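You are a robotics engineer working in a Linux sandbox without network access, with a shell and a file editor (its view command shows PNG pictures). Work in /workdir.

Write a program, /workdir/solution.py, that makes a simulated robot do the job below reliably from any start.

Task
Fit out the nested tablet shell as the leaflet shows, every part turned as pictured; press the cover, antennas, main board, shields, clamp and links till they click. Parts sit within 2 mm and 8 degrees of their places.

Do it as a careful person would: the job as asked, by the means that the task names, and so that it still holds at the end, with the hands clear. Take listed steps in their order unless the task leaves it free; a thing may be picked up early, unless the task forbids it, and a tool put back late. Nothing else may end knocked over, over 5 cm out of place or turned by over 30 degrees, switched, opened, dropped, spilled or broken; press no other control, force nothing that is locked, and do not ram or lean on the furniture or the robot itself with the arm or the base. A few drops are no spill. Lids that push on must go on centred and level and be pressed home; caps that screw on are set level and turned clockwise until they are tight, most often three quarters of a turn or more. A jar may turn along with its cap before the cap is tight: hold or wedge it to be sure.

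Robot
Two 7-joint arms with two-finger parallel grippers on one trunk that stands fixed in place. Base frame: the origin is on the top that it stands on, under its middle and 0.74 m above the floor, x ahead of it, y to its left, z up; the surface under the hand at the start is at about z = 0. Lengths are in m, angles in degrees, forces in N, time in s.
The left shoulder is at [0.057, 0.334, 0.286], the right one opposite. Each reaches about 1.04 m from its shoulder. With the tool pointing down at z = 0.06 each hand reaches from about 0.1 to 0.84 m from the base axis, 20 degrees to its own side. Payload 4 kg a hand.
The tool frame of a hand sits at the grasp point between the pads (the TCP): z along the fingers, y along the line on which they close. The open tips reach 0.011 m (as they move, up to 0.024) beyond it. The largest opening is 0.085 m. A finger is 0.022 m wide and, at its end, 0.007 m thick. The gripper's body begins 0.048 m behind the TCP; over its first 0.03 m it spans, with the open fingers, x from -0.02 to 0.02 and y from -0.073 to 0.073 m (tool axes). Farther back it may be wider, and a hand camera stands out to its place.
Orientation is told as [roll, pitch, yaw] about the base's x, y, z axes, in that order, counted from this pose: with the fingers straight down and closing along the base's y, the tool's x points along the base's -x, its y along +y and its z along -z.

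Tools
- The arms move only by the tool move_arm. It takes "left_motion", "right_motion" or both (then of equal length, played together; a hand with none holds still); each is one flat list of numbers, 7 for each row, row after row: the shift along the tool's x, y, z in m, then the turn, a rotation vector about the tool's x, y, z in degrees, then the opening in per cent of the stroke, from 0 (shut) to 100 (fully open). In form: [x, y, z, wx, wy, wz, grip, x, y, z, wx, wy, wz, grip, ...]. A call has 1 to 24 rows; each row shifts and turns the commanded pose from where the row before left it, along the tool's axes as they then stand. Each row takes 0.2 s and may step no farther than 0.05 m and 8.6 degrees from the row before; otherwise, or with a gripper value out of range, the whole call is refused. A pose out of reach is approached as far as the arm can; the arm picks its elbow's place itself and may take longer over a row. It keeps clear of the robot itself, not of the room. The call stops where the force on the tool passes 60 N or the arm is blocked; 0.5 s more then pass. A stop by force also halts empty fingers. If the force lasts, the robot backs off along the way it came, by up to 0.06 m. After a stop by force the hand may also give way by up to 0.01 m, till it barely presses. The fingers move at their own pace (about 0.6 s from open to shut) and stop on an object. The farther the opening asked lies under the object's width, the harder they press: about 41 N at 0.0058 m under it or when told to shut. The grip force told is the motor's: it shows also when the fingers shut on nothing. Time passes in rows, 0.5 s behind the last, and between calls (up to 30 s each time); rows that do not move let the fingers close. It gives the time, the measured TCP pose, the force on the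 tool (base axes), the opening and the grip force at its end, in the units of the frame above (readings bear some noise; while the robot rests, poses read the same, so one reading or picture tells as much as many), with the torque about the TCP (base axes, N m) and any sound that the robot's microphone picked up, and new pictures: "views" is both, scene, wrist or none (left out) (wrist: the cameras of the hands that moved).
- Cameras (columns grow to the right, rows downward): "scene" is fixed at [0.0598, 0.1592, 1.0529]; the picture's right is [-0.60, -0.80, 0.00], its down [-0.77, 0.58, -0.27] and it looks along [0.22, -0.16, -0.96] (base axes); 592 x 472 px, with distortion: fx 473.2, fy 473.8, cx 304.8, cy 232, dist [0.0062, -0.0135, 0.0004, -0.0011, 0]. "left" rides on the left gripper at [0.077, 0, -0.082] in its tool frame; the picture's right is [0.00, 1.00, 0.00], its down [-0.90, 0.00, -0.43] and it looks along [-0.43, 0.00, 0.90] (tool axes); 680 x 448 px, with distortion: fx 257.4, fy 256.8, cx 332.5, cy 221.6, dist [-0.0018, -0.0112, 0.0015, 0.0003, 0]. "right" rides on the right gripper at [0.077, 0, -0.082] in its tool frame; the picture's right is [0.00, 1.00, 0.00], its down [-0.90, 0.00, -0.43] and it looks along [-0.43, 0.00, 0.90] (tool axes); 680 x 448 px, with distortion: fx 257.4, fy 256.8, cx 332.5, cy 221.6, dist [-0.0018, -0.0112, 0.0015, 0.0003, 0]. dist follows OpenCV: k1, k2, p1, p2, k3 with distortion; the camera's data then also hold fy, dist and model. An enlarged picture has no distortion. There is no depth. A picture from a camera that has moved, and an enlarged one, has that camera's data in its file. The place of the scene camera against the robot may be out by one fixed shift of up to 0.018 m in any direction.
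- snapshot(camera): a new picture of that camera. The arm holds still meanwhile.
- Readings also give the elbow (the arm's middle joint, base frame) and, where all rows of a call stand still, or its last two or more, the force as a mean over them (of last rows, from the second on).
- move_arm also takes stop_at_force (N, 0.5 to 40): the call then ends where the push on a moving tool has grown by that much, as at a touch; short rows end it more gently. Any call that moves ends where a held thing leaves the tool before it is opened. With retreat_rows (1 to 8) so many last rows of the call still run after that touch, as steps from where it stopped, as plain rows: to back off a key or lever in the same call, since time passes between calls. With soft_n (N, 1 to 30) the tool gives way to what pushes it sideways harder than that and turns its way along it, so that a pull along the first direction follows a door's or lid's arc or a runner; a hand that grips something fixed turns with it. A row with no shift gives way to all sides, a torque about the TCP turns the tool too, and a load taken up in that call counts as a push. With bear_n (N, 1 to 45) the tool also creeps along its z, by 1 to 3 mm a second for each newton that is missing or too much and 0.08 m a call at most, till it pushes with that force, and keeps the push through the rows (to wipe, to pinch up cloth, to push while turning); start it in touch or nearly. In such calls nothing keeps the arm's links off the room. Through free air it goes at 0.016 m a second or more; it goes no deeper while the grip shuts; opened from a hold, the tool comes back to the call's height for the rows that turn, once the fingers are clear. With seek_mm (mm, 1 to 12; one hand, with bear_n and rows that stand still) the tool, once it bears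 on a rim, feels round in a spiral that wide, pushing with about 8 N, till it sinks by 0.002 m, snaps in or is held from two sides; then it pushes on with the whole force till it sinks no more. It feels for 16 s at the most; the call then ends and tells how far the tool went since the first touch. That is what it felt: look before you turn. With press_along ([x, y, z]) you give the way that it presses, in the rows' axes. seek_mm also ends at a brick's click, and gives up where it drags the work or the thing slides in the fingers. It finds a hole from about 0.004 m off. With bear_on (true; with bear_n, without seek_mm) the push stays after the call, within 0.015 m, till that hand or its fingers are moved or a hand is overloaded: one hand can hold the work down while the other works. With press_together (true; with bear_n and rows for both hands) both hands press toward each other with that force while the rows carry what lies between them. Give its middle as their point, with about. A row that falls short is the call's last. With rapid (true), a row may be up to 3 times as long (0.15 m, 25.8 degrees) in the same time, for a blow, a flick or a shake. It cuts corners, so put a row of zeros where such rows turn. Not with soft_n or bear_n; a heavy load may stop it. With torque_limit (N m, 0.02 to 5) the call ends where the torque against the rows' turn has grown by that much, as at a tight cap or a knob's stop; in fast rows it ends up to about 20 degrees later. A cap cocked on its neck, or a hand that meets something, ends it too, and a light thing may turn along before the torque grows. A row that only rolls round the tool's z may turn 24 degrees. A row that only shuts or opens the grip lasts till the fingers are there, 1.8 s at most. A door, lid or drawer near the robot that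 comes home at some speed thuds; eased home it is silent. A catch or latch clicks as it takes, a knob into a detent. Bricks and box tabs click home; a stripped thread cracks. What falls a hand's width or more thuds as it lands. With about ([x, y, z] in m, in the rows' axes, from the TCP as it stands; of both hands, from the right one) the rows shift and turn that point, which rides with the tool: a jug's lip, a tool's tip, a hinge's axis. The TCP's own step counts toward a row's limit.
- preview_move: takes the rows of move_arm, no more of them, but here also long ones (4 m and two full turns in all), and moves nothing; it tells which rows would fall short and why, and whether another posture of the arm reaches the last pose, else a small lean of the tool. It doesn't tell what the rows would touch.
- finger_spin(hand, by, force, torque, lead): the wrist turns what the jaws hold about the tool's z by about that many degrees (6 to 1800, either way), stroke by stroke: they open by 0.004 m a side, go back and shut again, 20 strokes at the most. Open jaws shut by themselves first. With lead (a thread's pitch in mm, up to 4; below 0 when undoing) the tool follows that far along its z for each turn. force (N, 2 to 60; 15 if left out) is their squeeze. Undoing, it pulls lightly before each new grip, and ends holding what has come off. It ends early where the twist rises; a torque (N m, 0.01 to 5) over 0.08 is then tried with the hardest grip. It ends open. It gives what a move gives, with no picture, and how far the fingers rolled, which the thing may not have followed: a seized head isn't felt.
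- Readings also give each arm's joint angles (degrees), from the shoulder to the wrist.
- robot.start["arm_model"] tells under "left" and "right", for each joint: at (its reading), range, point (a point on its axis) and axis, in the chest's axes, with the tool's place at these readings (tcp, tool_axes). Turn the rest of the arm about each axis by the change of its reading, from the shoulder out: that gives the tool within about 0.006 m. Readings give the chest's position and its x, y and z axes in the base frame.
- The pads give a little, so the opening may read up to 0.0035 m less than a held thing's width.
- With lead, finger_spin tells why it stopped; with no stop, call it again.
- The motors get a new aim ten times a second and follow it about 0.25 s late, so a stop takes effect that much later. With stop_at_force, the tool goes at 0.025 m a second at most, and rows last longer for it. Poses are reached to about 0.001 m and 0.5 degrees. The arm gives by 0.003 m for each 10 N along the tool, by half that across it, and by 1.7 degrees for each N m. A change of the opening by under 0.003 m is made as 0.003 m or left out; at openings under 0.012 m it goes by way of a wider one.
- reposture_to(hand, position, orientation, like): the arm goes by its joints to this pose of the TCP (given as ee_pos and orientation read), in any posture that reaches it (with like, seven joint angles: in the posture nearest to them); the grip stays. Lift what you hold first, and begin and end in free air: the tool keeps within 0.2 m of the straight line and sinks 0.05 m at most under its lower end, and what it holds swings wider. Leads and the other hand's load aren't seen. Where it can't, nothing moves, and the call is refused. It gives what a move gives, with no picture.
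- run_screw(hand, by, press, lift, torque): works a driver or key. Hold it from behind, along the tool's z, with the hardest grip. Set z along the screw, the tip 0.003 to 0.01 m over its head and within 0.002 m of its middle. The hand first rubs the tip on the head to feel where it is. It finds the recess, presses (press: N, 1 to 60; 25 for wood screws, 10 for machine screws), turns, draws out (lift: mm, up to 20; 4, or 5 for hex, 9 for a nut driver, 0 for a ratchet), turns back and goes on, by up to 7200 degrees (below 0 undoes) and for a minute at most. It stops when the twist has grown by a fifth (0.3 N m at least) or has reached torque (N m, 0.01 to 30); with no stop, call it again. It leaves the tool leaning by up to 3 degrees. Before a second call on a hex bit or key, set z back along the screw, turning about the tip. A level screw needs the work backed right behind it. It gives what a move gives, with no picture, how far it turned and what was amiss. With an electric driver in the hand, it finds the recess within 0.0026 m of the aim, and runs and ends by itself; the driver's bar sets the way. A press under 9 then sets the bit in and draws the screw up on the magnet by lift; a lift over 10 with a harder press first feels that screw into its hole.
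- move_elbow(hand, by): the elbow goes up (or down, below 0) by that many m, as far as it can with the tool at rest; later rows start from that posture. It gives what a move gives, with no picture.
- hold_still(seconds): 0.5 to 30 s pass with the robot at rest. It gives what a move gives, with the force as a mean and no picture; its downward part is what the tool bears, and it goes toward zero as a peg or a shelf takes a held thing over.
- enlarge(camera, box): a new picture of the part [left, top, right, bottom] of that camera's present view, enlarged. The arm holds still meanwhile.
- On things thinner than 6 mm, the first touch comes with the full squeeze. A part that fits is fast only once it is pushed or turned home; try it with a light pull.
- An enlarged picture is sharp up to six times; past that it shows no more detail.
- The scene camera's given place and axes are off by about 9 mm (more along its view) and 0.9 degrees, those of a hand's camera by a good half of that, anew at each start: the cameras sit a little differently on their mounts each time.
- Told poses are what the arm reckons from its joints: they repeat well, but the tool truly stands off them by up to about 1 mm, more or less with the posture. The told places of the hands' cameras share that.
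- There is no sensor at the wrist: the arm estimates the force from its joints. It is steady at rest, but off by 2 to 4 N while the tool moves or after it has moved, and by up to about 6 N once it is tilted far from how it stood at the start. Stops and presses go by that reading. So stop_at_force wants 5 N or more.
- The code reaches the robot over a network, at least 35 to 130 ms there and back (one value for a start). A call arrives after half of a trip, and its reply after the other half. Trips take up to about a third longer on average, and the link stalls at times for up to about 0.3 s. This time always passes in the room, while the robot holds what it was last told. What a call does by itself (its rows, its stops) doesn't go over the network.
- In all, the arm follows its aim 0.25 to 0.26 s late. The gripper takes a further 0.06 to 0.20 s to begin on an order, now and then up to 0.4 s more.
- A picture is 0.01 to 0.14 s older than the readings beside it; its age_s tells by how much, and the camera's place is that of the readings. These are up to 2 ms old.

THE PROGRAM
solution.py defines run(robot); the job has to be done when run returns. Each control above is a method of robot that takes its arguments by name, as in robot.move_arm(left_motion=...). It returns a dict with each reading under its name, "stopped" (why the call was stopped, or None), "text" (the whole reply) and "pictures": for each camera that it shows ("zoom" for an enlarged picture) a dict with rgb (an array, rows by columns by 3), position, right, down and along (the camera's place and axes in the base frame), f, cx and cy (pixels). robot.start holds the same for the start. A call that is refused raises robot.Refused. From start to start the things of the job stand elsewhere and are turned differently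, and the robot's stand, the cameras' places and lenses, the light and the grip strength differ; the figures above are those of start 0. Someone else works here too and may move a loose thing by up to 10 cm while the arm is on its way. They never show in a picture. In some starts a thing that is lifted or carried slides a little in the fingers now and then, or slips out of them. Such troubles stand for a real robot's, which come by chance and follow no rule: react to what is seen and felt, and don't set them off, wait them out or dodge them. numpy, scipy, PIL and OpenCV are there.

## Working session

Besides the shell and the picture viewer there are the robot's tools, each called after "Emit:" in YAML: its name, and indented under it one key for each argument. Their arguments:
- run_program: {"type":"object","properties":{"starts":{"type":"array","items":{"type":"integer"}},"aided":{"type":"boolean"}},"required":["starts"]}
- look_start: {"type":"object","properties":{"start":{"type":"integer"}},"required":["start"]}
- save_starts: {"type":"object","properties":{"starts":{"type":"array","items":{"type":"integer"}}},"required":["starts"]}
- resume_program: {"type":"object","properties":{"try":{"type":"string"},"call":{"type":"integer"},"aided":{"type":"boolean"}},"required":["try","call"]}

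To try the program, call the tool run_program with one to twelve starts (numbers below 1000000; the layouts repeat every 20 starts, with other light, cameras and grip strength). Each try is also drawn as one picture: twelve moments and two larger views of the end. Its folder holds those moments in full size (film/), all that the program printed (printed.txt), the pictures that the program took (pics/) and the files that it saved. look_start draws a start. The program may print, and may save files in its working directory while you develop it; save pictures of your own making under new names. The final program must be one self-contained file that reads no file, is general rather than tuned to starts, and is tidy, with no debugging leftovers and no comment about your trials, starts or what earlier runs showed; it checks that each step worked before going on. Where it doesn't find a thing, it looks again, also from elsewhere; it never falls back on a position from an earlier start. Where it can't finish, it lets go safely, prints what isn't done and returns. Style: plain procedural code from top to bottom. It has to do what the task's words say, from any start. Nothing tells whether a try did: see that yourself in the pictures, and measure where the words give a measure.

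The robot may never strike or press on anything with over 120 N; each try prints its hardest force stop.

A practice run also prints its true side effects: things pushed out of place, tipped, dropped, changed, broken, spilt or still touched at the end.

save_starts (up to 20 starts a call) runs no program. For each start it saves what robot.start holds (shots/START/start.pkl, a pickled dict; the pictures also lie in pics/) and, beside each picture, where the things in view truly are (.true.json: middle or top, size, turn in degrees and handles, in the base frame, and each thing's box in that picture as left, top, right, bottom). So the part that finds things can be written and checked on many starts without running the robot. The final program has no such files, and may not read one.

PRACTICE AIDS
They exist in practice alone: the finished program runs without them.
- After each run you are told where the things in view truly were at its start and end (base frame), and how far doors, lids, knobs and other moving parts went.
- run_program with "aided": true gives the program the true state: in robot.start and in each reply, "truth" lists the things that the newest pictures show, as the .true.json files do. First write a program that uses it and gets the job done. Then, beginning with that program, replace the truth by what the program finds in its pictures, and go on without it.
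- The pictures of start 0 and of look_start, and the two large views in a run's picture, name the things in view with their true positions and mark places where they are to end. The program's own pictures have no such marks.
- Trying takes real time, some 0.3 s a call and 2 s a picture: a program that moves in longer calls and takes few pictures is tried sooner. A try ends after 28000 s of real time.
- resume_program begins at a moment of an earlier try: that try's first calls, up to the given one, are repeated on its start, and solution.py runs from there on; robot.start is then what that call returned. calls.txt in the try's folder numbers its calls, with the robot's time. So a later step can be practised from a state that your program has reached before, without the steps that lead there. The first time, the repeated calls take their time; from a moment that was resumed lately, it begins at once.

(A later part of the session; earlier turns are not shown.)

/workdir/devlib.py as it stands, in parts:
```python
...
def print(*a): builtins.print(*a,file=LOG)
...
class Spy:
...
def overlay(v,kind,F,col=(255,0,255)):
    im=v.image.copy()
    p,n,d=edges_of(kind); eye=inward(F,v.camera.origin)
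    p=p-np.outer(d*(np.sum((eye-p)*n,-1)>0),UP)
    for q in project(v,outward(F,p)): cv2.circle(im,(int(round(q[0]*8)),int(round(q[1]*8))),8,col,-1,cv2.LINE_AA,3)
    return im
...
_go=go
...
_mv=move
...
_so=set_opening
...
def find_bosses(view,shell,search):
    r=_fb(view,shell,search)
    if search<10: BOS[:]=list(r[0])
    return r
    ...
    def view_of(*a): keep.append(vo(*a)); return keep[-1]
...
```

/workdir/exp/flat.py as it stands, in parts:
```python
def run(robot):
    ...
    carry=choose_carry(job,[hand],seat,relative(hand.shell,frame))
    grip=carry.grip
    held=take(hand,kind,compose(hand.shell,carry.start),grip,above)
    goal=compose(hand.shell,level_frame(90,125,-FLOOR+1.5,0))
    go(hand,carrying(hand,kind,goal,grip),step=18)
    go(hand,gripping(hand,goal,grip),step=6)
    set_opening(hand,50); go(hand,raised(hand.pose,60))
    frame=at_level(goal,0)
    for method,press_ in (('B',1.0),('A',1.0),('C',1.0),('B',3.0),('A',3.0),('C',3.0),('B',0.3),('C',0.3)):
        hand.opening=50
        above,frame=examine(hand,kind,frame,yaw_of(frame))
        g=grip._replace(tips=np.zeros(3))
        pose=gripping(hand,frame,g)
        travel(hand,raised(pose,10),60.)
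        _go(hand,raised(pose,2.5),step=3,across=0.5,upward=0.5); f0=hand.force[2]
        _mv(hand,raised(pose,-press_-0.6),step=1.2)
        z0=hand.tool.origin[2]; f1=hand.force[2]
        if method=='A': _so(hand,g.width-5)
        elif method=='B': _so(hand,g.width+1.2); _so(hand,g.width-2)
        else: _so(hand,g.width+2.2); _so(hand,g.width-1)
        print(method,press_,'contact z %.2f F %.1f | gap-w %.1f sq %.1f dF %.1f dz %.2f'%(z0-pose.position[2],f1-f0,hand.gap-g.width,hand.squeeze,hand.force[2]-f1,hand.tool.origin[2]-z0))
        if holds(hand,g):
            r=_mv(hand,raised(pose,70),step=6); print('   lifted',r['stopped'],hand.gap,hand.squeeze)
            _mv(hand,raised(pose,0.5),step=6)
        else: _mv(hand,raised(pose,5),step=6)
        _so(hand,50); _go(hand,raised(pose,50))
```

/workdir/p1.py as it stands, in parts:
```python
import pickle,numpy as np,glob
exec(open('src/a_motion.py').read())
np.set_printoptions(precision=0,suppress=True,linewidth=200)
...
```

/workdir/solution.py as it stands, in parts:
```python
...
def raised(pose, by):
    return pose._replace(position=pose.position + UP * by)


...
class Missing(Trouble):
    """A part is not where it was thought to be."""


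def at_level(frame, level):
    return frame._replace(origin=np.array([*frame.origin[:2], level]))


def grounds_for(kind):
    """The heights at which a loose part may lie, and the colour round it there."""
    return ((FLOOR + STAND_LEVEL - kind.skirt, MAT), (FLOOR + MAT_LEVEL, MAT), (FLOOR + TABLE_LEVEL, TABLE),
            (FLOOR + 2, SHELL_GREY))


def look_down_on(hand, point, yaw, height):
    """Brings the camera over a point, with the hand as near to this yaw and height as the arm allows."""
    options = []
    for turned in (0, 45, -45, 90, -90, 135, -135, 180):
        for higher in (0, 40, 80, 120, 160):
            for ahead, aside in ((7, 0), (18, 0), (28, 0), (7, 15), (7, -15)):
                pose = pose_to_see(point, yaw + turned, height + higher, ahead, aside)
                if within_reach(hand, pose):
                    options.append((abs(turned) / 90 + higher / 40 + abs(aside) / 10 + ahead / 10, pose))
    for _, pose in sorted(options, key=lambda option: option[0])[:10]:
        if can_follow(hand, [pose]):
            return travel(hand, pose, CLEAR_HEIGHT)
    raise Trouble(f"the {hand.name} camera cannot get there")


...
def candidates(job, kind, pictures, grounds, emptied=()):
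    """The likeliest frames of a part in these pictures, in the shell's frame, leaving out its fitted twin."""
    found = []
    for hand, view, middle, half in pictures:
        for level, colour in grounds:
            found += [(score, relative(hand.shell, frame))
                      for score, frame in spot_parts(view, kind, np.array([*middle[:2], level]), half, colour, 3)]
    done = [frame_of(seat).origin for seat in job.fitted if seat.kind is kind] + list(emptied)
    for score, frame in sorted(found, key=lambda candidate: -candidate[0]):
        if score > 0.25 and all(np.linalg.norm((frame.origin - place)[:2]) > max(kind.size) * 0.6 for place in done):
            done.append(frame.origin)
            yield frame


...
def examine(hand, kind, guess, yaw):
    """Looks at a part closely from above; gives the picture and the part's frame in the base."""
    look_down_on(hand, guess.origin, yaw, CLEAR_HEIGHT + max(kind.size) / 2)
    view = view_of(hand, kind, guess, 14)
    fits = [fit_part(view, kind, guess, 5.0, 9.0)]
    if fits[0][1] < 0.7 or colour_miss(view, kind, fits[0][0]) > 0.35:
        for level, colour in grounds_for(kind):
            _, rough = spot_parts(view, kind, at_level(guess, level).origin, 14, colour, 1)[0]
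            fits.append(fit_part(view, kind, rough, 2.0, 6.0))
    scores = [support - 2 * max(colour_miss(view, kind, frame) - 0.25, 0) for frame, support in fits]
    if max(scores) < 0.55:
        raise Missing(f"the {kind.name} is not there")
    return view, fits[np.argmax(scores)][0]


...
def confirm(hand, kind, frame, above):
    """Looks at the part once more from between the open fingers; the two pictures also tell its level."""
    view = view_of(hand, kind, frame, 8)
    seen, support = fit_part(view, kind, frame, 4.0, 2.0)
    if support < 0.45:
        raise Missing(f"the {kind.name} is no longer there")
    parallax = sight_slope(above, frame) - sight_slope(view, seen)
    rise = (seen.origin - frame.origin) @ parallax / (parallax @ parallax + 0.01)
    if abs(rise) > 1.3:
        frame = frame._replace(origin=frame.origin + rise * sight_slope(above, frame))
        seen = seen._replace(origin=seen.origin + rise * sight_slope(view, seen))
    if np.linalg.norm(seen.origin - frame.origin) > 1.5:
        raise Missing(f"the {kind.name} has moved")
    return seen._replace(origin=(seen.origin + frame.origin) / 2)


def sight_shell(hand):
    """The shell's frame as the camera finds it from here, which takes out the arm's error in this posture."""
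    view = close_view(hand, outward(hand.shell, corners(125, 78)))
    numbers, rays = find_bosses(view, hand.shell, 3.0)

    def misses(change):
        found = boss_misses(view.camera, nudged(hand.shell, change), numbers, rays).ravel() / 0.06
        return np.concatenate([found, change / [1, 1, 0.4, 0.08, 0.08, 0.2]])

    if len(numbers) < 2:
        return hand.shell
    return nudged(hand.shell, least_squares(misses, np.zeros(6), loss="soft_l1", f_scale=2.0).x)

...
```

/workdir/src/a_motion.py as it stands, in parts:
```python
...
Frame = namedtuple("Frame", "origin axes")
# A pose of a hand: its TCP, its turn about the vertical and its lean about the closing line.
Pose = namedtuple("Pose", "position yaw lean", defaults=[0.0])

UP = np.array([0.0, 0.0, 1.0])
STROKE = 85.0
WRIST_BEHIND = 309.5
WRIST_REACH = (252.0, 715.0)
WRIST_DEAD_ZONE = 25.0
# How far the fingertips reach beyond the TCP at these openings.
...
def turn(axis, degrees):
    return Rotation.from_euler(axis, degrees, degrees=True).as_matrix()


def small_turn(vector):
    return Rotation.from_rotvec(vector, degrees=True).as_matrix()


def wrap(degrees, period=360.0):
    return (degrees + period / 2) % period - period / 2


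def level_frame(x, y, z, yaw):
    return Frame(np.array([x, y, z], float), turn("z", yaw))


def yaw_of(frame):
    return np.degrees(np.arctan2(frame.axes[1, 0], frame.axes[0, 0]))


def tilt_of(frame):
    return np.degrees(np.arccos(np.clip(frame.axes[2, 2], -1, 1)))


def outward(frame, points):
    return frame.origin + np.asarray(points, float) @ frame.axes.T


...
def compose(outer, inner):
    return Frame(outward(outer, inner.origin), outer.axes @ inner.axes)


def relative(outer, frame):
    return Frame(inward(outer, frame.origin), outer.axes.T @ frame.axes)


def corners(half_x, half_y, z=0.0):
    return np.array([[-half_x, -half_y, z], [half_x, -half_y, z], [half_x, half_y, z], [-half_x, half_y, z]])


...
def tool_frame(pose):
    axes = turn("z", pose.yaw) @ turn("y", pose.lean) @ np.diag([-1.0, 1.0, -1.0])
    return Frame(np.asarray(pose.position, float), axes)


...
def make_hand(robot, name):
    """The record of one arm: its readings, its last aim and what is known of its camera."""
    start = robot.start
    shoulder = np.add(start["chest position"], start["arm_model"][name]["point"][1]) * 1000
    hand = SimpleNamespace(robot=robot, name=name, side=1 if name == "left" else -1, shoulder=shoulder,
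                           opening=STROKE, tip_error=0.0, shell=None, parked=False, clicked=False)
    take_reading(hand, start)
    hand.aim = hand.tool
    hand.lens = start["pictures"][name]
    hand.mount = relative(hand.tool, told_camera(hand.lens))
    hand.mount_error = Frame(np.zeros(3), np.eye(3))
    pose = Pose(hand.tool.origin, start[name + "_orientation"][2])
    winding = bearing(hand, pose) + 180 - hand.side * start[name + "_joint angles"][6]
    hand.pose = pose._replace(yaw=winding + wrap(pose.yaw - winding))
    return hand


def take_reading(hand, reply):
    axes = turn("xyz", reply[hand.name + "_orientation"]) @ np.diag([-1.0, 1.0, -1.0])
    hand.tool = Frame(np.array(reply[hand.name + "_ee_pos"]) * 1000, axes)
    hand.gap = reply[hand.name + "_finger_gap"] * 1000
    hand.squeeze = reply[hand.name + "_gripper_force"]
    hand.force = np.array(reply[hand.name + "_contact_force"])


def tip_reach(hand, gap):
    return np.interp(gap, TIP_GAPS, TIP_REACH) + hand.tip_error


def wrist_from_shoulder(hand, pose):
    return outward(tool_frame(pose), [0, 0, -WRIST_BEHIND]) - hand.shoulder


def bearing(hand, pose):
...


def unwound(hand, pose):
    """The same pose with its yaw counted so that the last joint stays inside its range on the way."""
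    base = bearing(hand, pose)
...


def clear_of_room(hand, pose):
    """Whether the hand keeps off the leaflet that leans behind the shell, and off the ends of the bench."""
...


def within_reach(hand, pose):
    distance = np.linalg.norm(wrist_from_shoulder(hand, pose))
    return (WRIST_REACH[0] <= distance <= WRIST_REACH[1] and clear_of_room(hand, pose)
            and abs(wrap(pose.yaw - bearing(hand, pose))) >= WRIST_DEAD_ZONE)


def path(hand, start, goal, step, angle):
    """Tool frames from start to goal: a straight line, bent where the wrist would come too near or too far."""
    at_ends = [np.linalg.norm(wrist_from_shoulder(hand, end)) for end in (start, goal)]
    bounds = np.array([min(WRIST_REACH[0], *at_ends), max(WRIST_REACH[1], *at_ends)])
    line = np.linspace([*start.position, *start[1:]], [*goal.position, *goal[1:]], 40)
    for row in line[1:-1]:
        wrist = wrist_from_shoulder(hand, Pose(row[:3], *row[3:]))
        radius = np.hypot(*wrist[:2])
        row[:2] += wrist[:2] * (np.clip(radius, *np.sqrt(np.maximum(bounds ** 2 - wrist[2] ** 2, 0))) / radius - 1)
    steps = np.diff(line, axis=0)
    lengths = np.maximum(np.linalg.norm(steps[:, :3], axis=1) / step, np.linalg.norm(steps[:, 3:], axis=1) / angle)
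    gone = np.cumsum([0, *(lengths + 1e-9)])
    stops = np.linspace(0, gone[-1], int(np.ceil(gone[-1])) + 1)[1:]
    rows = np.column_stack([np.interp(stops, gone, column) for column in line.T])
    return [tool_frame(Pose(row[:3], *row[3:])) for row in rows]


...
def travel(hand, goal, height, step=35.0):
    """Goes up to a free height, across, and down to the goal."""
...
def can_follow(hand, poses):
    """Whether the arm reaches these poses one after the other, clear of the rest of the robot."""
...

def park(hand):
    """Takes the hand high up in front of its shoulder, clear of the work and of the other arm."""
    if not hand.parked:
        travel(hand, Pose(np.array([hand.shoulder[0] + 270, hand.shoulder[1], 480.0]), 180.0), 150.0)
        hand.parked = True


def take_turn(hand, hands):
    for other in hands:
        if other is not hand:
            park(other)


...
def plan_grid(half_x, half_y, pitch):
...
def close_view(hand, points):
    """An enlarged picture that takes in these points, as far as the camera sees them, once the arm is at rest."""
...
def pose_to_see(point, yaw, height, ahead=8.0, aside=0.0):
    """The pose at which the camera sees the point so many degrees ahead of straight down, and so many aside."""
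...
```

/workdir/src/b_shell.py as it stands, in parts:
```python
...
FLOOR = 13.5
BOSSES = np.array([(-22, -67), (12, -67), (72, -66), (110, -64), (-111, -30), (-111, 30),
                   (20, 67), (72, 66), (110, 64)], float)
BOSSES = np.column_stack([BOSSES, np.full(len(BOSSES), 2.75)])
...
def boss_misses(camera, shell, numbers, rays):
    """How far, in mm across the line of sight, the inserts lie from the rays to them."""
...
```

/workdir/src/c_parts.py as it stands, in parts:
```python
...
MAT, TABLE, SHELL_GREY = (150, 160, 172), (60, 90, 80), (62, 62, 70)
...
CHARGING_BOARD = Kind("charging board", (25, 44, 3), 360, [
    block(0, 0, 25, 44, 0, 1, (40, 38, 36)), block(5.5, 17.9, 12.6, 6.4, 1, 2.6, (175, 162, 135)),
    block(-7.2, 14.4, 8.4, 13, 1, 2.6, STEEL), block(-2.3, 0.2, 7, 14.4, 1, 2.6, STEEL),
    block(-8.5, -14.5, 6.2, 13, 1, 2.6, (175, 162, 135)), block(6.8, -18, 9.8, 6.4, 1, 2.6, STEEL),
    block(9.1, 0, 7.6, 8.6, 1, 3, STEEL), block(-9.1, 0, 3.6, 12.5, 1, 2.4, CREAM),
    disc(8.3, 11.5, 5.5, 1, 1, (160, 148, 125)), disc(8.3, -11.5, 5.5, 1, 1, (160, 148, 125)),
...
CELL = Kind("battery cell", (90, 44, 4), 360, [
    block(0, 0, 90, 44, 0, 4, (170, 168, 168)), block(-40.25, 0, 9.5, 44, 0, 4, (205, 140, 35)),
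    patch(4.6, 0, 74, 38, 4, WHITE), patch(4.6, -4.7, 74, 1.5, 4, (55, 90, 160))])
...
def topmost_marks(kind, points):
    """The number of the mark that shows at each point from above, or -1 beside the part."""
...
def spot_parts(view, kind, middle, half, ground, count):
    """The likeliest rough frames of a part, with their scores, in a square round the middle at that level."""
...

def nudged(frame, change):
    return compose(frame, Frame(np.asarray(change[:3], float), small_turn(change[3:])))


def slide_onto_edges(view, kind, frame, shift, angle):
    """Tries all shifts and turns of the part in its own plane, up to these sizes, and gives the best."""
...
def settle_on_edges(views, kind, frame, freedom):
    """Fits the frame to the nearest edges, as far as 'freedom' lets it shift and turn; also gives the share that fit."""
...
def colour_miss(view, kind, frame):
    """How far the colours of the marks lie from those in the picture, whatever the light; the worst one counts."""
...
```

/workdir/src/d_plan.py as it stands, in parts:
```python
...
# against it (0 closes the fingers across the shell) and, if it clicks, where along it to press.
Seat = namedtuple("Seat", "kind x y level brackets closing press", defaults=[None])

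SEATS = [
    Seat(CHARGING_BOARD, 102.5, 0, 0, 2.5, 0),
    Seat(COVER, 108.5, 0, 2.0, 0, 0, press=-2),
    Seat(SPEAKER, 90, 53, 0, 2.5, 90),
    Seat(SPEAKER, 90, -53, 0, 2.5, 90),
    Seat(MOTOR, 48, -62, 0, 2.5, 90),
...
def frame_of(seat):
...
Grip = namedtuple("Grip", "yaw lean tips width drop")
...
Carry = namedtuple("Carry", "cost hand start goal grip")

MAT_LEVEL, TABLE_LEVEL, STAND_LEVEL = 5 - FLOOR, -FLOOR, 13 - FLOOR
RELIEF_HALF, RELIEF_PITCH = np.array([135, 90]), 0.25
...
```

```bash
cd /workdir
python3 - <<'E'
s=open('exp/flat.py').read()
s=s.replace("(('B',1.0),('A',1.0),('C',1.0),('B',3.0),('A',3.0),('C',3.0),('B',0.3),('C',0.3))","(('A',0.5),('A',1.5),('A',0.0),('A',-0.5),('A',1.0))")
s=s.replace("        hand.opening=50\n","        hand.opening=13.4\n")
s=s.replace("g=grip._replace(tips=np.zeros(3))","g=grip._replace(tips=np.array([14.5,0,1.0]),width=8.6)")
s=s.replace("_so(hand,50); _go(hand,raised(pose,50))","_so(hand,13.4); _go(hand,raised(pose,50))")
s=s.replace("            _mv(hand,raised(pose,0.5),step=6)","            v=view_of(hand,kind,at_level(frame,70),12); cv2.imwrite('lift%.1f.jpg'%press_,overlay(v,kind,at_level(frame,70))[...,::-1])\n            _mv(hand,raised(pose,0.5),step=6)")
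s=s.replace("f1=hand.force[2]","f1=hand.force[2]; print('gap',hand.gap)")
open('exp/port.py','w').write(s)
E
cat src/*.py devlib.py exp/port.py > solution.py
```

```text
(no output)
```

Emit:
resume_program:
  try: "020_start15"
  call: 68

```text
start 15: the program ran to its end; ended at 191 s after 89 calls; force stops 0; side effects: none; picture: runs/028_start15/film.png
truly, at the start (base frame, m): kitted charging board middle [0.401, -0.379, 0.015], turned 78.0 degrees; vibration motor middle [0.243, -0.216, 0.016], turned -102.0 degrees; headphone jack middle [0.229, -0.278, 0.016], turned 170.0 degrees; volume key block middle [0.259, -0.364, 0.016], turned -16.0 degrees; rear camera middle [0.273, 0.252, 0.016], turned -60.0 degrees; front camera middle [0.239, 0.329, 0.016], turned -74.0 degrees; battery cell middle [0.355, -0.235, 0.015], turned -100.0 degrees; speaker box middle [0.294, -0.196, 0.016], turned -99.0 degrees; battery cell middle [0.328, -0.356, 0.015], turned -104.0 degrees; speaker box middle [0.284, -0.255, 0.016], turned -10.0 degrees; port cover middle [0.268, -0.311, 0.015], turned -105.0 degrees; ribbon clamp middle [0.267, 0.383, 0.016], turned -70.0 degrees; main board middle [0.402, 0.299, 0.015], turned -64.0 degrees; large shield middle [0.398, 0.381, 0.012], turned 24.0 degrees; small shield middle [0.371, 0.443, 0.012], turned -69.0 degrees; antenna middle [0.324, 0.26, 0.016], turned -63.0 degrees
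truly, at the end (base frame, m): kitted charging board middle [0.446, -0.06, 0.002], turned 90.0 degrees; vibration motor middle [0.243, -0.216, 0.016], turned -102.0 degrees; headphone jack middle [0.229, -0.278, 0.016], turned 170.0 degrees; volume key block middle [0.259, -0.364, 0.016], turned -16.0 degrees; rear camera middle [0.273, 0.252, 0.016], turned -60.0 degrees; front camera middle [0.239, 0.329, 0.016], turned -74.0 degrees; battery cell middle [0.355, -0.235, 0.015], turned -100.0 degrees; speaker box middle [0.294, -0.196, 0.016], turned -99.0 degrees; battery cell middle [0.328, -0.356, 0.015], turned -104.0 degrees; speaker box middle [0.284, -0.255, 0.016], turned -10.0 degrees; port cover middle [0.268, -0.311, 0.015], turned -105.0 degrees; ribbon clamp middle [0.267, 0.383, 0.016], turned -70.0 degrees; main board middle [0.402, 0.299, 0.015], turned -64.0 degrees; large shield middle [0.398, 0.381, 0.012], turned 24.0 degrees; small shield middle [0.371, 0.443, 0.012], turned -69.0 degrees; antenna middle [0.324, 0.26, 0.016], turned -63.0 degrees
```

```bash
cd /workdir && grep -v -E "carry|CANNOT|preview" runs/028_start15/log.txt | cut -c1-150; ls runs/028_start15
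```

```text
   fit#0 sup 1.00 col 0.09 d [0.04 0.34] 1.0 z 13.0
   fit#1 sup 0.84 col 0.11 d [-0.23  0.26] -0.1 z 13.0
   nudged 1 [-0.15 -0.26 -0.01] F [-0.2 -0.1  0.2]
   open 39.0 gap 44.0 sq 19.6 F [-0.3 -0.1  0.3]
   open 50.0 gap 50.0 sq 0.2 F [ 2.9 -0.7  0.5]
   fit#2 sup 0.98 col 0.09 d [ 0.47 -0.16] 0.3 z -0.0
gap 13.2
A 0.5 contact z 1.23 F 5.0 | gap-w -7.1 sq 1.5 dF 0.7 dz 0.50
   fit#3 sup 0.99 col 0.09 d [0.27 0.32] 0.1 z -0.0
gap 13.6
A 1.5 contact z 1.03 F 6.9 | gap-w -8.6 sq 31.0 dF 1.6 dz 0.50
   ## 108 move_arm ['stopped in row 2 (right hand): the held thing left the tool; the commanded pose is now the measured one']
   fit#4 sup 0.98 col 0.09 d [-0.32  0.06] 0.1 z -0.0
gap 12.7
A 0.0 contact z 1.03 F 1.3 | gap-w -7.8 sq 0.0 dF 0.1 dz 1.00
   fit#5 sup 0.98 col 0.09 d [0.19 0.08] 0.0 z -0.0
gap 13.6
A -0.5 contact z 1.13 F 3.1 | gap-w -7.1 sq 0.1 dF 4.3 dz 0.70
   fit#6 sup 0.96 col 0.09 d [-0.04  0.33] 0.1 z -0.0
gap 13.2
A 1.0 contact z 1.13 F 4.4 | gap-w -8.2 sq 3.7 dF 5.4 dz 0.80
calls.txt
film
film.png
fit000.jpg
fit001.jpg
fit002.jpg
fit003.jpg
fit004.jpg
fit005.jpg
fit006.jpg
log.txt
pics
printed.txt
solution.py
```

```bash
cd /workdir
cp -r src bak_src_024 && python3 - <<'E'
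import re
p='src/a_motion.py'; s=open(p).read()
s=s.replace('''# A pose of a hand: its TCP, its turn about the vertical and its lean about the closing line.
Pose = namedtuple("Pose", "position yaw lean", defaults=[0.0])''','''# A pose of a hand: its TCP, its turn about the vertical, its lean about the closing line and the slope of that line.
Pose = namedtuple("Pose", "position yaw lean roll", defaults=[0.0, 0.0])''')
s=s.replace('''WRIST_BEHIND = 309.5
WRIST_REACH = (252.0, 715.0)
''','''UPPER_ARM, FOREARM, WRIST_BEHIND = 420.8, 314.3, 309.5
WRIST_REACH = (252.0, 715.0)
LEAST_SHOULDER_BEND = np.radians(12)
''')
s=s.replace('''    axes = turn("z", pose.yaw) @ turn("y", pose.lean) @ np.diag([-1.0, 1.0, -1.0])
    return Frame(np.asarray(pose.position, float), axes)''','''    return Frame(np.asarray(pose.position, float), turn("ZYX", pose[1:]) @ np.diag([-1.0, 1.0, -1.0]))''')
old=s[s.index('def within_reach'):s.index('    steps = np.diff(line')]
new='''def out_of_range(hand, pose):
    """How far the wrist is too far out (above 0) or too far in (below 0), which includes an upright upper arm."""
    x, y, z = wrist_from_shoulder(hand, pose)
    near, far = np.sqrt(np.maximum(np.square(WRIST_REACH) - z ** 2, 0))
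    below_elbow = UPPER_ARM * np.cos(LEAST_SHOULDER_BEND) - z
    near = max(near, UPPER_ARM * np.sin(LEAST_SHOULDER_BEND) + np.sqrt(max(FOREARM ** 2 - below_elbow ** 2, 0)))
    return np.hypot(x, y) - np.clip(np.hypot(x, y), near, far)


def within_reach(hand, pose):
    return (out_of_range(hand, pose) == 0 and clear_of_room(hand, pose)
            and abs(wrap(pose.yaw - bearing(hand, pose))) >= WRIST_DEAD_ZONE)


def path(hand, start, goal, step, angle):
    """Tool frames from start to goal: a straight line, bent where the wrist would come too near or too far."""
    at_ends = [0, out_of_range(hand, start), out_of_range(hand, goal)]
    line = np.linspace([*start.position, *start[1:]], [*goal.position, *goal[1:]], 40)
    for row in line[1:-1]:
        pose = Pose(row[:3], *row[3:])
        excess = out_of_range(hand, pose)
        row[:3] -= turn("z", bearing(hand, pose))[:, 0] * (excess - np.clip(excess, min(at_ends), max(at_ends)))
'''
s=s.replace(old,new)
old=s[s.index('def park(hand)'):s.index('def take_turn')]
new='''def park(hand):
    """Takes the hand high up in front of its shoulder, clear of the work and of the other arm."""
    if not hand.parked:
        poses = [Pose(hand.shoulder + turn("z", hand.side * angle) @ [405, 0, 195], 180.0) for angle in (0, 10, 20)]
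        travel(hand, poses[sum(hand.shell is not None and within_reach(hand, pose) for pose in poses[1:])], 110.0)
        hand.parked = True


'''
s=s.replace(old,new)
open(p,'w').write(s)
E
grep -n "send(hand, frames" -A18 src/a_motion.py | head -30
```

```text
185:def send(hand, frames, **options):
186-    """Moves the tool through these frames and gives the reply of the last call."""
187-    hand.parked = False
188-    for first in range(0, len(frames), 24):
189-        batch = frames[first:first + 24]
190-        motion = {hand.name + "_motion": rows_along(hand.aim, batch, hand.opening)}
191-        reply = hand.robot.move_arm(**motion, views="none", **options)
192-        take_reading(hand, reply)
193-        hand.aim = batch[-1]
194-        hand.clicked |= "snap" in reply["text"] or "click" in reply["text"]
195-        if reply["stopped"] or "bear_n" in options or "fell short" in reply["text"]:
196-            hand.aim = hand.tool
197-            yaw = hand.pose.yaw + wrap(yaw_of(hand.tool) + 180 - hand.pose.yaw)
198-            hand.pose = hand.pose._replace(position=hand.tool.origin, yaw=yaw)
199-            break
200-    return reply
201-
202-
203-def trust_reading(hand, share):
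--
215:    return send(hand, frames, **options)
216-
217-
218-def go(hand, goal, step=35.0, across=5.0, upward=5.0):
219-    """Moves through free air and checks that the hand got there; it aims anew till it is within these bounds."""
220-    for _ in range(12):
221-        reply = move(hand, goal, step)
222-        miss = hand.tool.origin - goal.position
223-        if reply["stopped"] or np.linalg.norm(miss) > 5 or np.linalg.norm(hand.force) > 12:
224-            raise Trouble(f"the {hand.name} hand did not get through ({reply['stopped'] or 'something holds it back'})")
```

```bash
cd /workdir && python3 - <<'E'
p='src/a_motion.py'; s=open(p).read()
s=s.replace('''UP = np.array([0.0, 0.0, 1.0])
''','''UP = np.array([0.0, 0.0, 1.0])
ORIGIN = Frame(np.zeros(3), np.eye(3))
FINGERS_DOWN = np.diag([-1.0, 1.0, -1.0])
''')
s=s.replace('''turn("ZYX", pose[1:]) @ np.diag([-1.0, 1.0, -1.0]))
''','''turn("ZYX", pose[1:]) @ FINGERS_DOWN)


def pose_of(tool):
    return Pose(tool.origin, *Rotation.from_matrix(tool.axes @ FINGERS_DOWN).as_euler("ZYX", degrees=True))
''')
s=s.replace('''    axes = turn("xyz", reply[hand.name + "_orientation"]) @ np.diag([-1.0, 1.0, -1.0])
''','''    axes = turn("xyz", reply[hand.name + "_orientation"]) @ FINGERS_DOWN
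''')
s=s.replace("hand.mount_error = Frame(np.zeros(3), np.eye(3))","hand.mount_error = ORIGIN")
s=s.replace('''    pose = Pose(hand.tool.origin, start[name + "_orientation"][2])
''','''    pose = pose_of(hand.tool)
''')
s=s.replace('''        if reply["stopped"] or "bear_n" in options or "fell short" in reply["text"]:
            hand.aim = hand.tool
            yaw = hand.pose.yaw + wrap(yaw_of(hand.tool) + 180 - hand.pose.yaw)
            hand.pose = hand.pose._replace(position=hand.tool.origin, yaw=yaw)
            break
''','''        if reply["stopped"] or "fell short" in reply["text"]:
            hand.aim, hand.pose = hand.tool, unwound(hand, pose_of(hand.tool))
            break
''')
s=s.replace('''def corners(half_x''','''def at_level(frame, level):
    return frame._replace(origin=np.array([*frame.origin[:2], level]))


def levelled(frame):
    return level_frame(*frame.origin, yaw_of(frame))


def nudged(frame, change):
    return compose(frame, Frame(np.asarray(change[:3], float), small_turn(change[3:])))


def corners(half_x''')
open(p,'w').write(s)

p='src/c_parts.py'; s=open(p).read()
s=s.replace('''def nudged(frame, change):
    return compose(frame, Frame(np.asarray(change[:3], float), small_turn(change[3:])))


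''','')
open(p,'w').write(s)

p='src/d_plan.py'; s=open(p).read()
s=s.replace('''Seat = namedtuple("Seat", "kind x y level brackets closing press", defaults=[None])''','''Seat = namedtuple("Seat", "kind x y level brackets closing press", defaults=[None])''')
i=s.index('MAT_LEVEL, TABLE_LEVEL')
s=s[:i]+'''TABLE_LEVEL, MAT_LEVEL, STAND_LEVEL = -FLOOR, 5 - FLOOR, 13 - FLOOR
BENCH_HALF, NEST_HALF, RELIEF_PITCH = np.array([600, 300]), np.array([135, 90]), 0.5
FINGER_WIDTH, FINGER_THICKNESS, PLAY = 22.0, 7.0, 6.0
SAFE_BITE, DEEP_BITE = 3.4, 4.0
LEANS = (0, -5, 5, -10, 10, -15, 15, -20, 20, -25, 25, -30, -35)
RESTING_COST = 4.0


def shell_relief(fitted):
    """A map of how high the shell, and the parts already in it, stand over its floor."""
    points = plan_grid(*NEST_HALF, RELIEF_PITCH)
    relief = np.where(np.any(np.abs(points[..., :2]) > [115.4, 70.4], -1), 8.0, 0.0)
    for boss in BOSSES:
        relief[np.linalg.norm(points[..., :2] - boss[:2], axis=-1) < 3] = boss[2]
    for seat in SEATS:
        local = points - [seat.x, seat.y, 0]
        beyond = np.abs(local[..., :2]) - np.array(seat.kind.size[:2]) / 2
        arm = 5.2 if min(seat.kind.size[:2]) >= 20 else 3.0
        brackets = (beyond.min(-1) > -arm) & (np.abs(beyond.max(-1) - 1.1) < 0.8)
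        relief = np.maximum(relief, seat.brackets * brackets)
        if seat in fitted:
            near = beyond.max(-1) < 0.1
            tops = np.array([mark.top for mark in seat.kind.marks] + [0])[topmost_marks(seat.kind, local[near] * 0.99)]
            relief[near] = np.maximum(relief[near], seat.level + tops)
    return relief


def relief_cells(points):
    return np.rint((np.clip(points[..., :2], -BENCH_HALF, BENCH_HALF) + BENCH_HALF) / RELIEF_PITCH).astype(np.int32)


def bench_relief(job, current):
    """The shell's map with the bench round it: the stands, and on them the parts whose turn has not come."""
    relief = np.pad(shell_relief(job.fitted), np.outer((BENCH_HALF - NEST_HALF)[::-1] / RELIEF_PITCH, [1, 1]).astype(int),
                    constant_values=TABLE_LEVEL)
    for seat, stand in job.stands.items():
        length, width, height = seat.kind.size
        if seat in job.fitted or seat is current:
            length, width, height = length - 5, width - 5, 0
        cv2.fillConvexPoly(relief, relief_cells(outward(stand, corners(length / 2, width / 2))), STAND_LEVEL + height)
    return relief


def depth_in_ground(relief, kind, frame, points):
    """How deep points round a part lie in what is below them; the mats are known only by the part's lying on one."""
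    places = outward(frame, points)
    cells = relief_cells(places)
    lowest = outward(frame, corners(kind.size[0] / 2, kind.size[1] / 2))[:, 2].min()
    return np.maximum(relief[cells[..., 1], cells[..., 0]], min(lowest, MAT_LEVEL)) - places[..., 2]


def best_grip(kind, start, goal, yaw, lean, relief):
    """Slides the fingers along the part to where they get the deepest hold that fits at both ends; with its cost."""
    body, axes = kind.marks[0], turn("z", yaw)
    length, width = abs([2 * body.half_x, 2 * body.half_y, 0] @ axes[:, 0]), abs(kind.size @ axes[:, 1])
    middle = axes[:, 0] * ([body.x, body.y, 0] @ axes[:, 0])
    needed = min(SAFE_BITE, body.top + 1.3)
    side = np.linspace(-0.5, 0.5, 41) * (2 if body.round else length - 1)
    shifts = np.arange(-round(length / 2 + 8), round(length / 2 + 8) + 0.1, 0.5)
    half = FINGER_WIDTH / 2 + 0.8
    rim = [(x, 0) for x in np.linspace(-half, half, 25)] + [(x, z) for x in (-half, half) for z in range(1, 12)]
    across = width / 2 + np.linspace(0.8, FINGER_THICKNESS + PLAY / 2 + 0.5, 11)
    fingers = np.array([(x, y, z) for x, z in rim for y in (*across, *-across)]) @ turn("y", lean).T
    points = middle + (fingers + np.outer(shifts, [1, 0, 0])[:, None]) @ axes.T
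    at_start, at_goal = (depth_in_ground(relief, kind, end, points).max(1) + 0.3 for end in (start, goal))
    along, sine, cosine = side - shifts[:, None], np.sin(np.radians(lean)), np.cos(np.radians(lean))
    outside = (np.abs(along) * cosine - FINGER_WIDTH / 2 + 1) / max(abs(sine), 0.01)
    underside = np.maximum(-along * sine / cosine, np.where(along * sine < 0, 100.0 * (outside > 0), outside))
    lowest = np.percentile(underside, min(100 * 5 / np.ptp(side), 50), axis=1)
    height = np.maximum(np.clip(at_goal, body.top - lowest - DEEP_BITE, body.top - lowest - needed), at_start)
    bite, drop = body.top - lowest - height, np.maximum(at_goal - height, 0)
    depths = np.clip(body.top - underside - height[:, None], 1e-6, 3)
    off_centre = np.abs(depths @ side / depths.sum(1))
    costs = (0.4 * (DEEP_BITE - bite) + 3 * np.maximum(needed - bite, 0) + 0.5 * drop + off_centre / 12
             + np.abs(shifts) / 100 + 100 * (bite < 0.5) + 100 * (drop > 4.8))
    best = costs.argmin()
    tips = middle + axes[:, 0] * shifts[best] + UP * height[best]
    return costs[best], Grip(yaw, lean, tips, width, drop[best])


def gripping(hand, frame, grip):
    """The pose of the hand that holds a part at this frame of the base."""
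    tips = compose(frame, tool_frame(Pose(grip.tips, grip.yaw, grip.lean)))
    return pose_of(tips._replace(origin=outward(tips, [0, 0, -tip_reach(hand, grip.width)])))


def strain(hand, frame, grip):
    """How awkward it is for a hand to hold a part at this frame; without end if it cannot."""
    pose = gripping(hand, compose(hand.shell, frame), grip)
    if not (within_reach(hand, pose) and abs(pose.roll) < 30 and min(LEANS) - 1 < pose.lean < max(LEANS) + 10):
        return np.inf
    return max(np.linalg.norm(wrist_from_shoulder(hand, pose)) - 620, 0) / 60 + abs(pose.roll) / 10


def carries(hands, kind, frame, goal, closings, relief):
    """The ways in which one hand can carry a part to a goal, cheapest first."""
    found = []
    starts = [compose(frame, level_frame(0, 0, 0, spin)) for spin in range(0, 360, kind.period or 30)]
    for hand in hands:
        for yaw in [closing + flip for closing in closings for flip in (0, 180)]:
            kept = 0
            for lean in LEANS:
                rough = Grip(yaw, lean, np.zeros(3), 20.0, 0.0)
                if kept >= 3 or strain(hand, goal, rough) == np.inf:
                    continue
                ends = [unwound(hand, gripping(hand, compose(hand.shell, end), rough)).yaw for end in (*starts, goal)]
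                swings = np.abs(np.array(ends[:-1]) - ends[-1]) / (30 if kind is CHARGING_BOARD else 200)
                swings += np.abs(np.array(ends[:-1]) - hand.pose.yaw) / 1000 + 0.4 * hand.parked
                efforts = swings + [strain(hand, start, rough) for start in starts]
                kept += efforts.min() < np.inf
                for number in np.argsort(efforts)[:1 if lean else 4]:
                    if efforts[number] < np.inf:
                        cost, grip = best_grip(kind, starts[number], goal, yaw, lean, relief)
                        cost += strain(hand, starts[number], grip) + strain(hand, goal, grip) + swings[number]
                        found.append(Carry(cost + abs(lean) / 8, hand, starts[number], goal, grip))
    return sorted((carry for carry in found if carry.cost < 50), key=lambda carry: carry.cost)


def resting_places(job, seat, frame, relief):
    """Where a part can be put down, to take it anew: its own stand, and flat places in the two battery bays."""
    kind = seat.kind
    if seat in job.stands and np.linalg.norm(job.stands[seat].origin - frame.origin) > 5:
        yield job.stands[seat]
    outline = plan_grid(kind.size[0] / 2 - 0.5, kind.size[1] / 2 - 0.5, 0.5)
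    for bay in [seat for seat in SEATS if seat.kind is CELL and kind is not CHARGING_BOARD]:
        for yaw in range(0, kind.period or 1, 45):
            ground = depth_in_ground(relief, kind, level_frame(bay.x, bay.y, 0, yaw), outline)
            if np.ptp(ground) < 0.1:
                yield level_frame(bay.x, bay.y, ground.max(), yaw)


def bad_omen(carry, failed):
    """The added cost of a carry for being like one in which the fingers did not get hold of the part."""
    between = abs(wrap(yaw_of(carry.start) + carry.grip.yaw - yaw_of(failed.start) - failed.grip.yaw))
    same = between < 20 and carry.hand is failed.hand and carry.grip.lean == failed.grip.lean
    return 2.5 * (abs(wrap(between, 180)) < 20) + 2.0 * same


def plan(job, seat, frame):
    """First carries that bring a part toward its seat: straight there, or by way of a resting place."""
    kind, hands, relief = seat.kind, job.hands, bench_relief(job, seat)
    options = carries(hands, kind, frame, frame_of(seat), [seat.closing], relief)
    if len(options) < 2 or options[0].cost > RESTING_COST or job.failed:
        closings = [0, 90] if max(kind.size) < 40 else [seat.closing]
        for place in resting_places(job, seat, frame, relief):
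            onward = carries(hands, kind, place, frame_of(seat), [seat.closing], relief)
            if onward:
                options += [carry._replace(cost=carry.cost + onward[0].cost + RESTING_COST)
                            for carry in carries(hands, kind, frame, place, closings, relief)]
    return sorted(options, key=lambda carry: carry.cost + sum(bad_omen(carry, failed) for failed in job.failed))
'''
open(p,'w').write(s)
E
cat > src/e_look.py <<'E'

# ---------------------------------------------------------------- looking for a part

CLEAR_HEIGHT = 65.0
# The levels at which a loose part may lie, and the colour round it there.
GROUNDS = ((STAND_LEVEL, MAT), (MAT_LEVEL, MAT), (TABLE_LEVEL, TABLE), (3.0, SHELL_GREY))


class Missing(Trouble):
    """A part is not where it was thought to be."""


def viewpoints(hand, point, yaw, height):
    """The poses from which the camera sees a point, each with how far it is from straight down at this yaw and height."""
    options = []
    for turned in (0, 45, -45, 90, -90, 135, -135, 180):
        for higher in (0, 40, 80, 120, 160):
            for ahead, aside in ((7, 0), (-5, 0), (20, 0), (33, 0), (7, 24), (7, -24)):
                pose = pose_to_see(point, yaw + turned, height + higher, ahead, aside)
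                if within_reach(hand, pose):
                    options.append((abs(turned) / 90 + higher / 40 + abs(aside) / 8 + abs(ahead - 7) / 12, pose))
    return options


def look_from(hand, options, points):
    """A picture of some points from the cheapest of these poses that the arm can get to."""
    for _, pose in sorted(options, key=lambda option: option[0])[:12]:
        if can_follow(hand, [pose]):
            hand.opening = STROKE
            travel(hand, pose, CLEAR_HEIGHT)
            return close_view(hand, points)
    raise Missing(f"the {hand.name} camera cannot get there")


def nearest_first(hands, place):
    """The hands in the order of how well they get over a place in the shell's frame."""
    return sorted(hands, key=lambda hand: abs(np.hypot(*(outward(hand.shell, place) - hand.shoulder)[:2]) - 400)
                  + 100 * hand.parked)


def overlook(hands, x, y, half, yaw):
    """A picture of a square of the bench, by a hand that gets over it; x, y and yaw are the shell's."""
    for hand in nearest_first(hands, [x, y, 0]):
        middle = outward(hand.shell, [x, y, 0])
        options = viewpoints(hand, middle, yaw_of(hand.shell) + yaw, 1.65 * half)
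        try:
            if options:
                take_turn(hand, hands)
                return [(hand, look_from(hand, options, middle + corners(half, half)), middle, half)]
        except Missing:
            continue
    return []


def survey(hands, along, y, yaw):
    return [picture for x in along for picture in overlook(hands, x, y, 200, yaw)]


def candidates(job, kind, pictures, grounds):
    """The likeliest frames of a part in these pictures, in the shell's frame, leaving out its fitted twin."""
    found = []
    for hand, view, middle, half in pictures:
        for level, colour in grounds:
            spots = spot_parts(view, kind, middle + UP * (level - kind.skirt), half, colour, 3)
            found += [(score, relative(hand.shell, frame)) for score, frame in spots]
    done = [frame_of(seat).origin for seat in job.fitted if seat.kind is kind]
    for score, frame in sorted(found, key=lambda candidate: -candidate[0]):
        if score > 0.25 and all(np.linalg.norm((frame.origin - place)[:2]) > max(kind.size) * 0.6 for place in done):
            done.append(frame.origin)
            yield frame


def find_stands(job):
    """Looks over both mats and notes where the part for each seat lies."""
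    pictures = survey(job.hands, (-310, 310), 0, 90)
    for kind in {seat.kind.name: seat.kind for seat in SEATS}.values():
        seats = [seat for seat in SEATS if seat.kind is kind]
        job.stands.update(zip(seats, candidates(job, kind, pictures, GROUNDS[:1])))


def search(job, kind, near):
    """Where a part may be: round where it was last, and then anywhere on the bench."""
    if near is not None:
        yield from islice(candidates(job, kind, overlook(job.hands, *near[:2], 110 + max(kind.size) / 2, 90), GROUNDS), 3)
    for y, yaw in ((0, 270), (-100, 0), (100, 180)):
        yield from islice(candidates(job, kind, survey(job.hands, (-310, 0, 310), y, yaw), GROUNDS), 4)


# ---------------------------------------------------------------- measuring a part

def view_of(hand, kind, frame, margin):
    return close_view(hand, outline_of(kind, frame, margin))


def outline_of(kind, frame, margin):
    return outward(frame, corners(kind.size[0] / 2 + margin, kind.size[1] / 2 + margin, kind.size[2]))


def fit_part(view, kind, guess, shift, angle):
    """The part's frame near a guess in the same plane, and the share of its edges that the picture bears out."""
    frame = slide_onto_edges(view, kind, guess, shift, angle)
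    frame = slide_onto_edges(view, kind, frame, 1.0, 2.0)
    return settle_on_edges([view], kind, frame, (2, 2, 0, 0, 0, 3))


def triangulate(views, kind, frames):
    """Slides a part's frame in each of two pictures along its line of sight, to where the two come nearest."""
    tops = np.array([outward(frame, UP * kind.size[2]) for frame in frames])
    sights = tops - [view.camera.origin for view in views]
    shares = np.linalg.lstsq(sights.T * [1, -1], tops[1] - tops[0], rcond=None)[0]
    return [frame._replace(origin=frame.origin + share * sight) for frame, share, sight in zip(frames, shares, sights)]


def fit_in_both(views, kind, guesses, shift, angle):
    """The part's frame in space from two pictures, and how well they bear it out."""
    frames = triangulate(views, kind, [fit_part(view, kind, guess, shift, angle)[0] for view, guess in zip(views, guesses)])
    frame = frames[0]._replace(origin=(frames[0].origin + frames[1].origin) / 2)
    offsets = [np.clip(frame.origin - seen.origin, -0.8, 0.8) for seen in frames]
    views = [SimpleNamespace(**{**vars(view), "camera": view.camera._replace(origin=view.camera.origin + offset)})
             for view, offset in zip(views, offsets)]
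    for _ in range(2):
        frame, support = settle_on_edges(views, kind, frame, (2, 2, 2, 4, 4, 3))
    return support - 2 * max(min(colour_miss(view, kind, frame) for view in views) - 0.25, 0), frame


def fit_afresh(views, kind, place):
    """Fits of a part that lies near this place at any height, turn and tilt."""
    spots = [max((spot_parts(view, kind, place, 16, colour, 1)[0] for colour in (MAT, TABLE, SHELL_GREY)),
                 key=lambda spot: spot[0])[1] for view in views]
    top = np.mean([outward(frame, UP * kind.size[2]) for frame in triangulate(views, kind, spots)], axis=0)
    for tilt, count in ((0, 1), (12, 6), (26, 10), (40, 12)):
        for yaw in yaw_of(spots[0]) + np.arange(0, 360, 180 if kind.period == 360 else 360):
            for direction in np.arange(count) * 360 / count:
                axes = small_turn(turn("z", direction) @ [tilt, 0, 0]) @ turn("z", yaw)
                yield fit_in_both(views, kind, [Frame(top - axes @ UP * kind.size[2], axes)] * 2, 2.0, 6.0 + tilt / 5)


def come_to_rest(kind, frame):
    """The frame without the little tilt and height that are only the pictures' error."""
    if np.sin(np.radians(tilt_of(frame))) * min(kind.size[:2]) > 1.4 or tilt_of(frame) > 2.5 + 50 / max(kind.size):
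        return frame
    levels = FLOOR + np.array([STAND_LEVEL - kind.skirt, MAT_LEVEL, TABLE_LEVEL])
    level = levels[np.abs(levels - frame.origin[2]).argmin()]
    return at_level(levelled(frame), level if abs(level - frame.origin[2]) < 1.8 else frame.origin[2])


def examine(hand, kind, guess, yaw):
    """Looks at a part closely from two sides; gives its frame in the base."""
    options = viewpoints(hand, guess.origin, yaw, CLEAR_HEIGHT + max(kind.size) / 2)
    views = [look_from(hand, options, outline_of(kind, guess, 16))]

    def parallax(pose):
        sights = guess.origin - [views[0].camera.origin, outward(tool_frame(pose), hand.mount.origin)]
        return np.linalg.norm(np.subtract(*(sights / sights[:, 2:])))

    options = [(cost + abs(unwound(hand, pose).yaw - hand.pose.yaw) / 30, pose) for cost, pose in options if parallax(pose) > 0.38]
    views.append(look_from(hand, options, outline_of(kind, guess, 16)))
    best = fit_in_both(views, kind, [guess, guess], 5.0, 9.0)
    for fit in fit_afresh(views, kind, guess.origin) if best[0] < 0.7 else ():
        best = max(best, fit, key=lambda fit: fit[0])
        if best[0] > 0.8:
            break
    if best[0] < 0.5:
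        raise Missing(f"the {kind.name} is not there")
    return come_to_rest(kind, best[1])


def confirm(hand, kind, frame):
    """Looks at the part once more from between the open fingers."""
    seen, support = fit_part(view_of(hand, kind, frame, 8), kind, frame, 2.5, 2.0)
    if support < 0.4:
        raise Missing(f"the {kind.name} is no longer there")
    return seen._replace(origin=(seen.origin + frame.origin) / 2)


def sight_shell(hand):
    """The shell's frame as the camera finds it from here, which takes out the arm's error in this posture."""
    view = close_view(hand, outward(hand.shell, corners(125, 78)))
    numbers, rays = find_bosses(view, hand.shell, 3.0)

    def misses(change):
        found = boss_misses(view.camera, nudged(hand.shell, change), numbers, rays).ravel() / 0.06
        return np.concatenate([found, change / [1, 1, 0.4, 0.08, 0.08, 0.2]])

    if len(numbers) < 2:
        return hand.shell
    return nudged(hand.shell, least_squares(misses, np.zeros(6), loss="soft_l1", f_scale=2.0).x)
E
```

```text
(no output)
```

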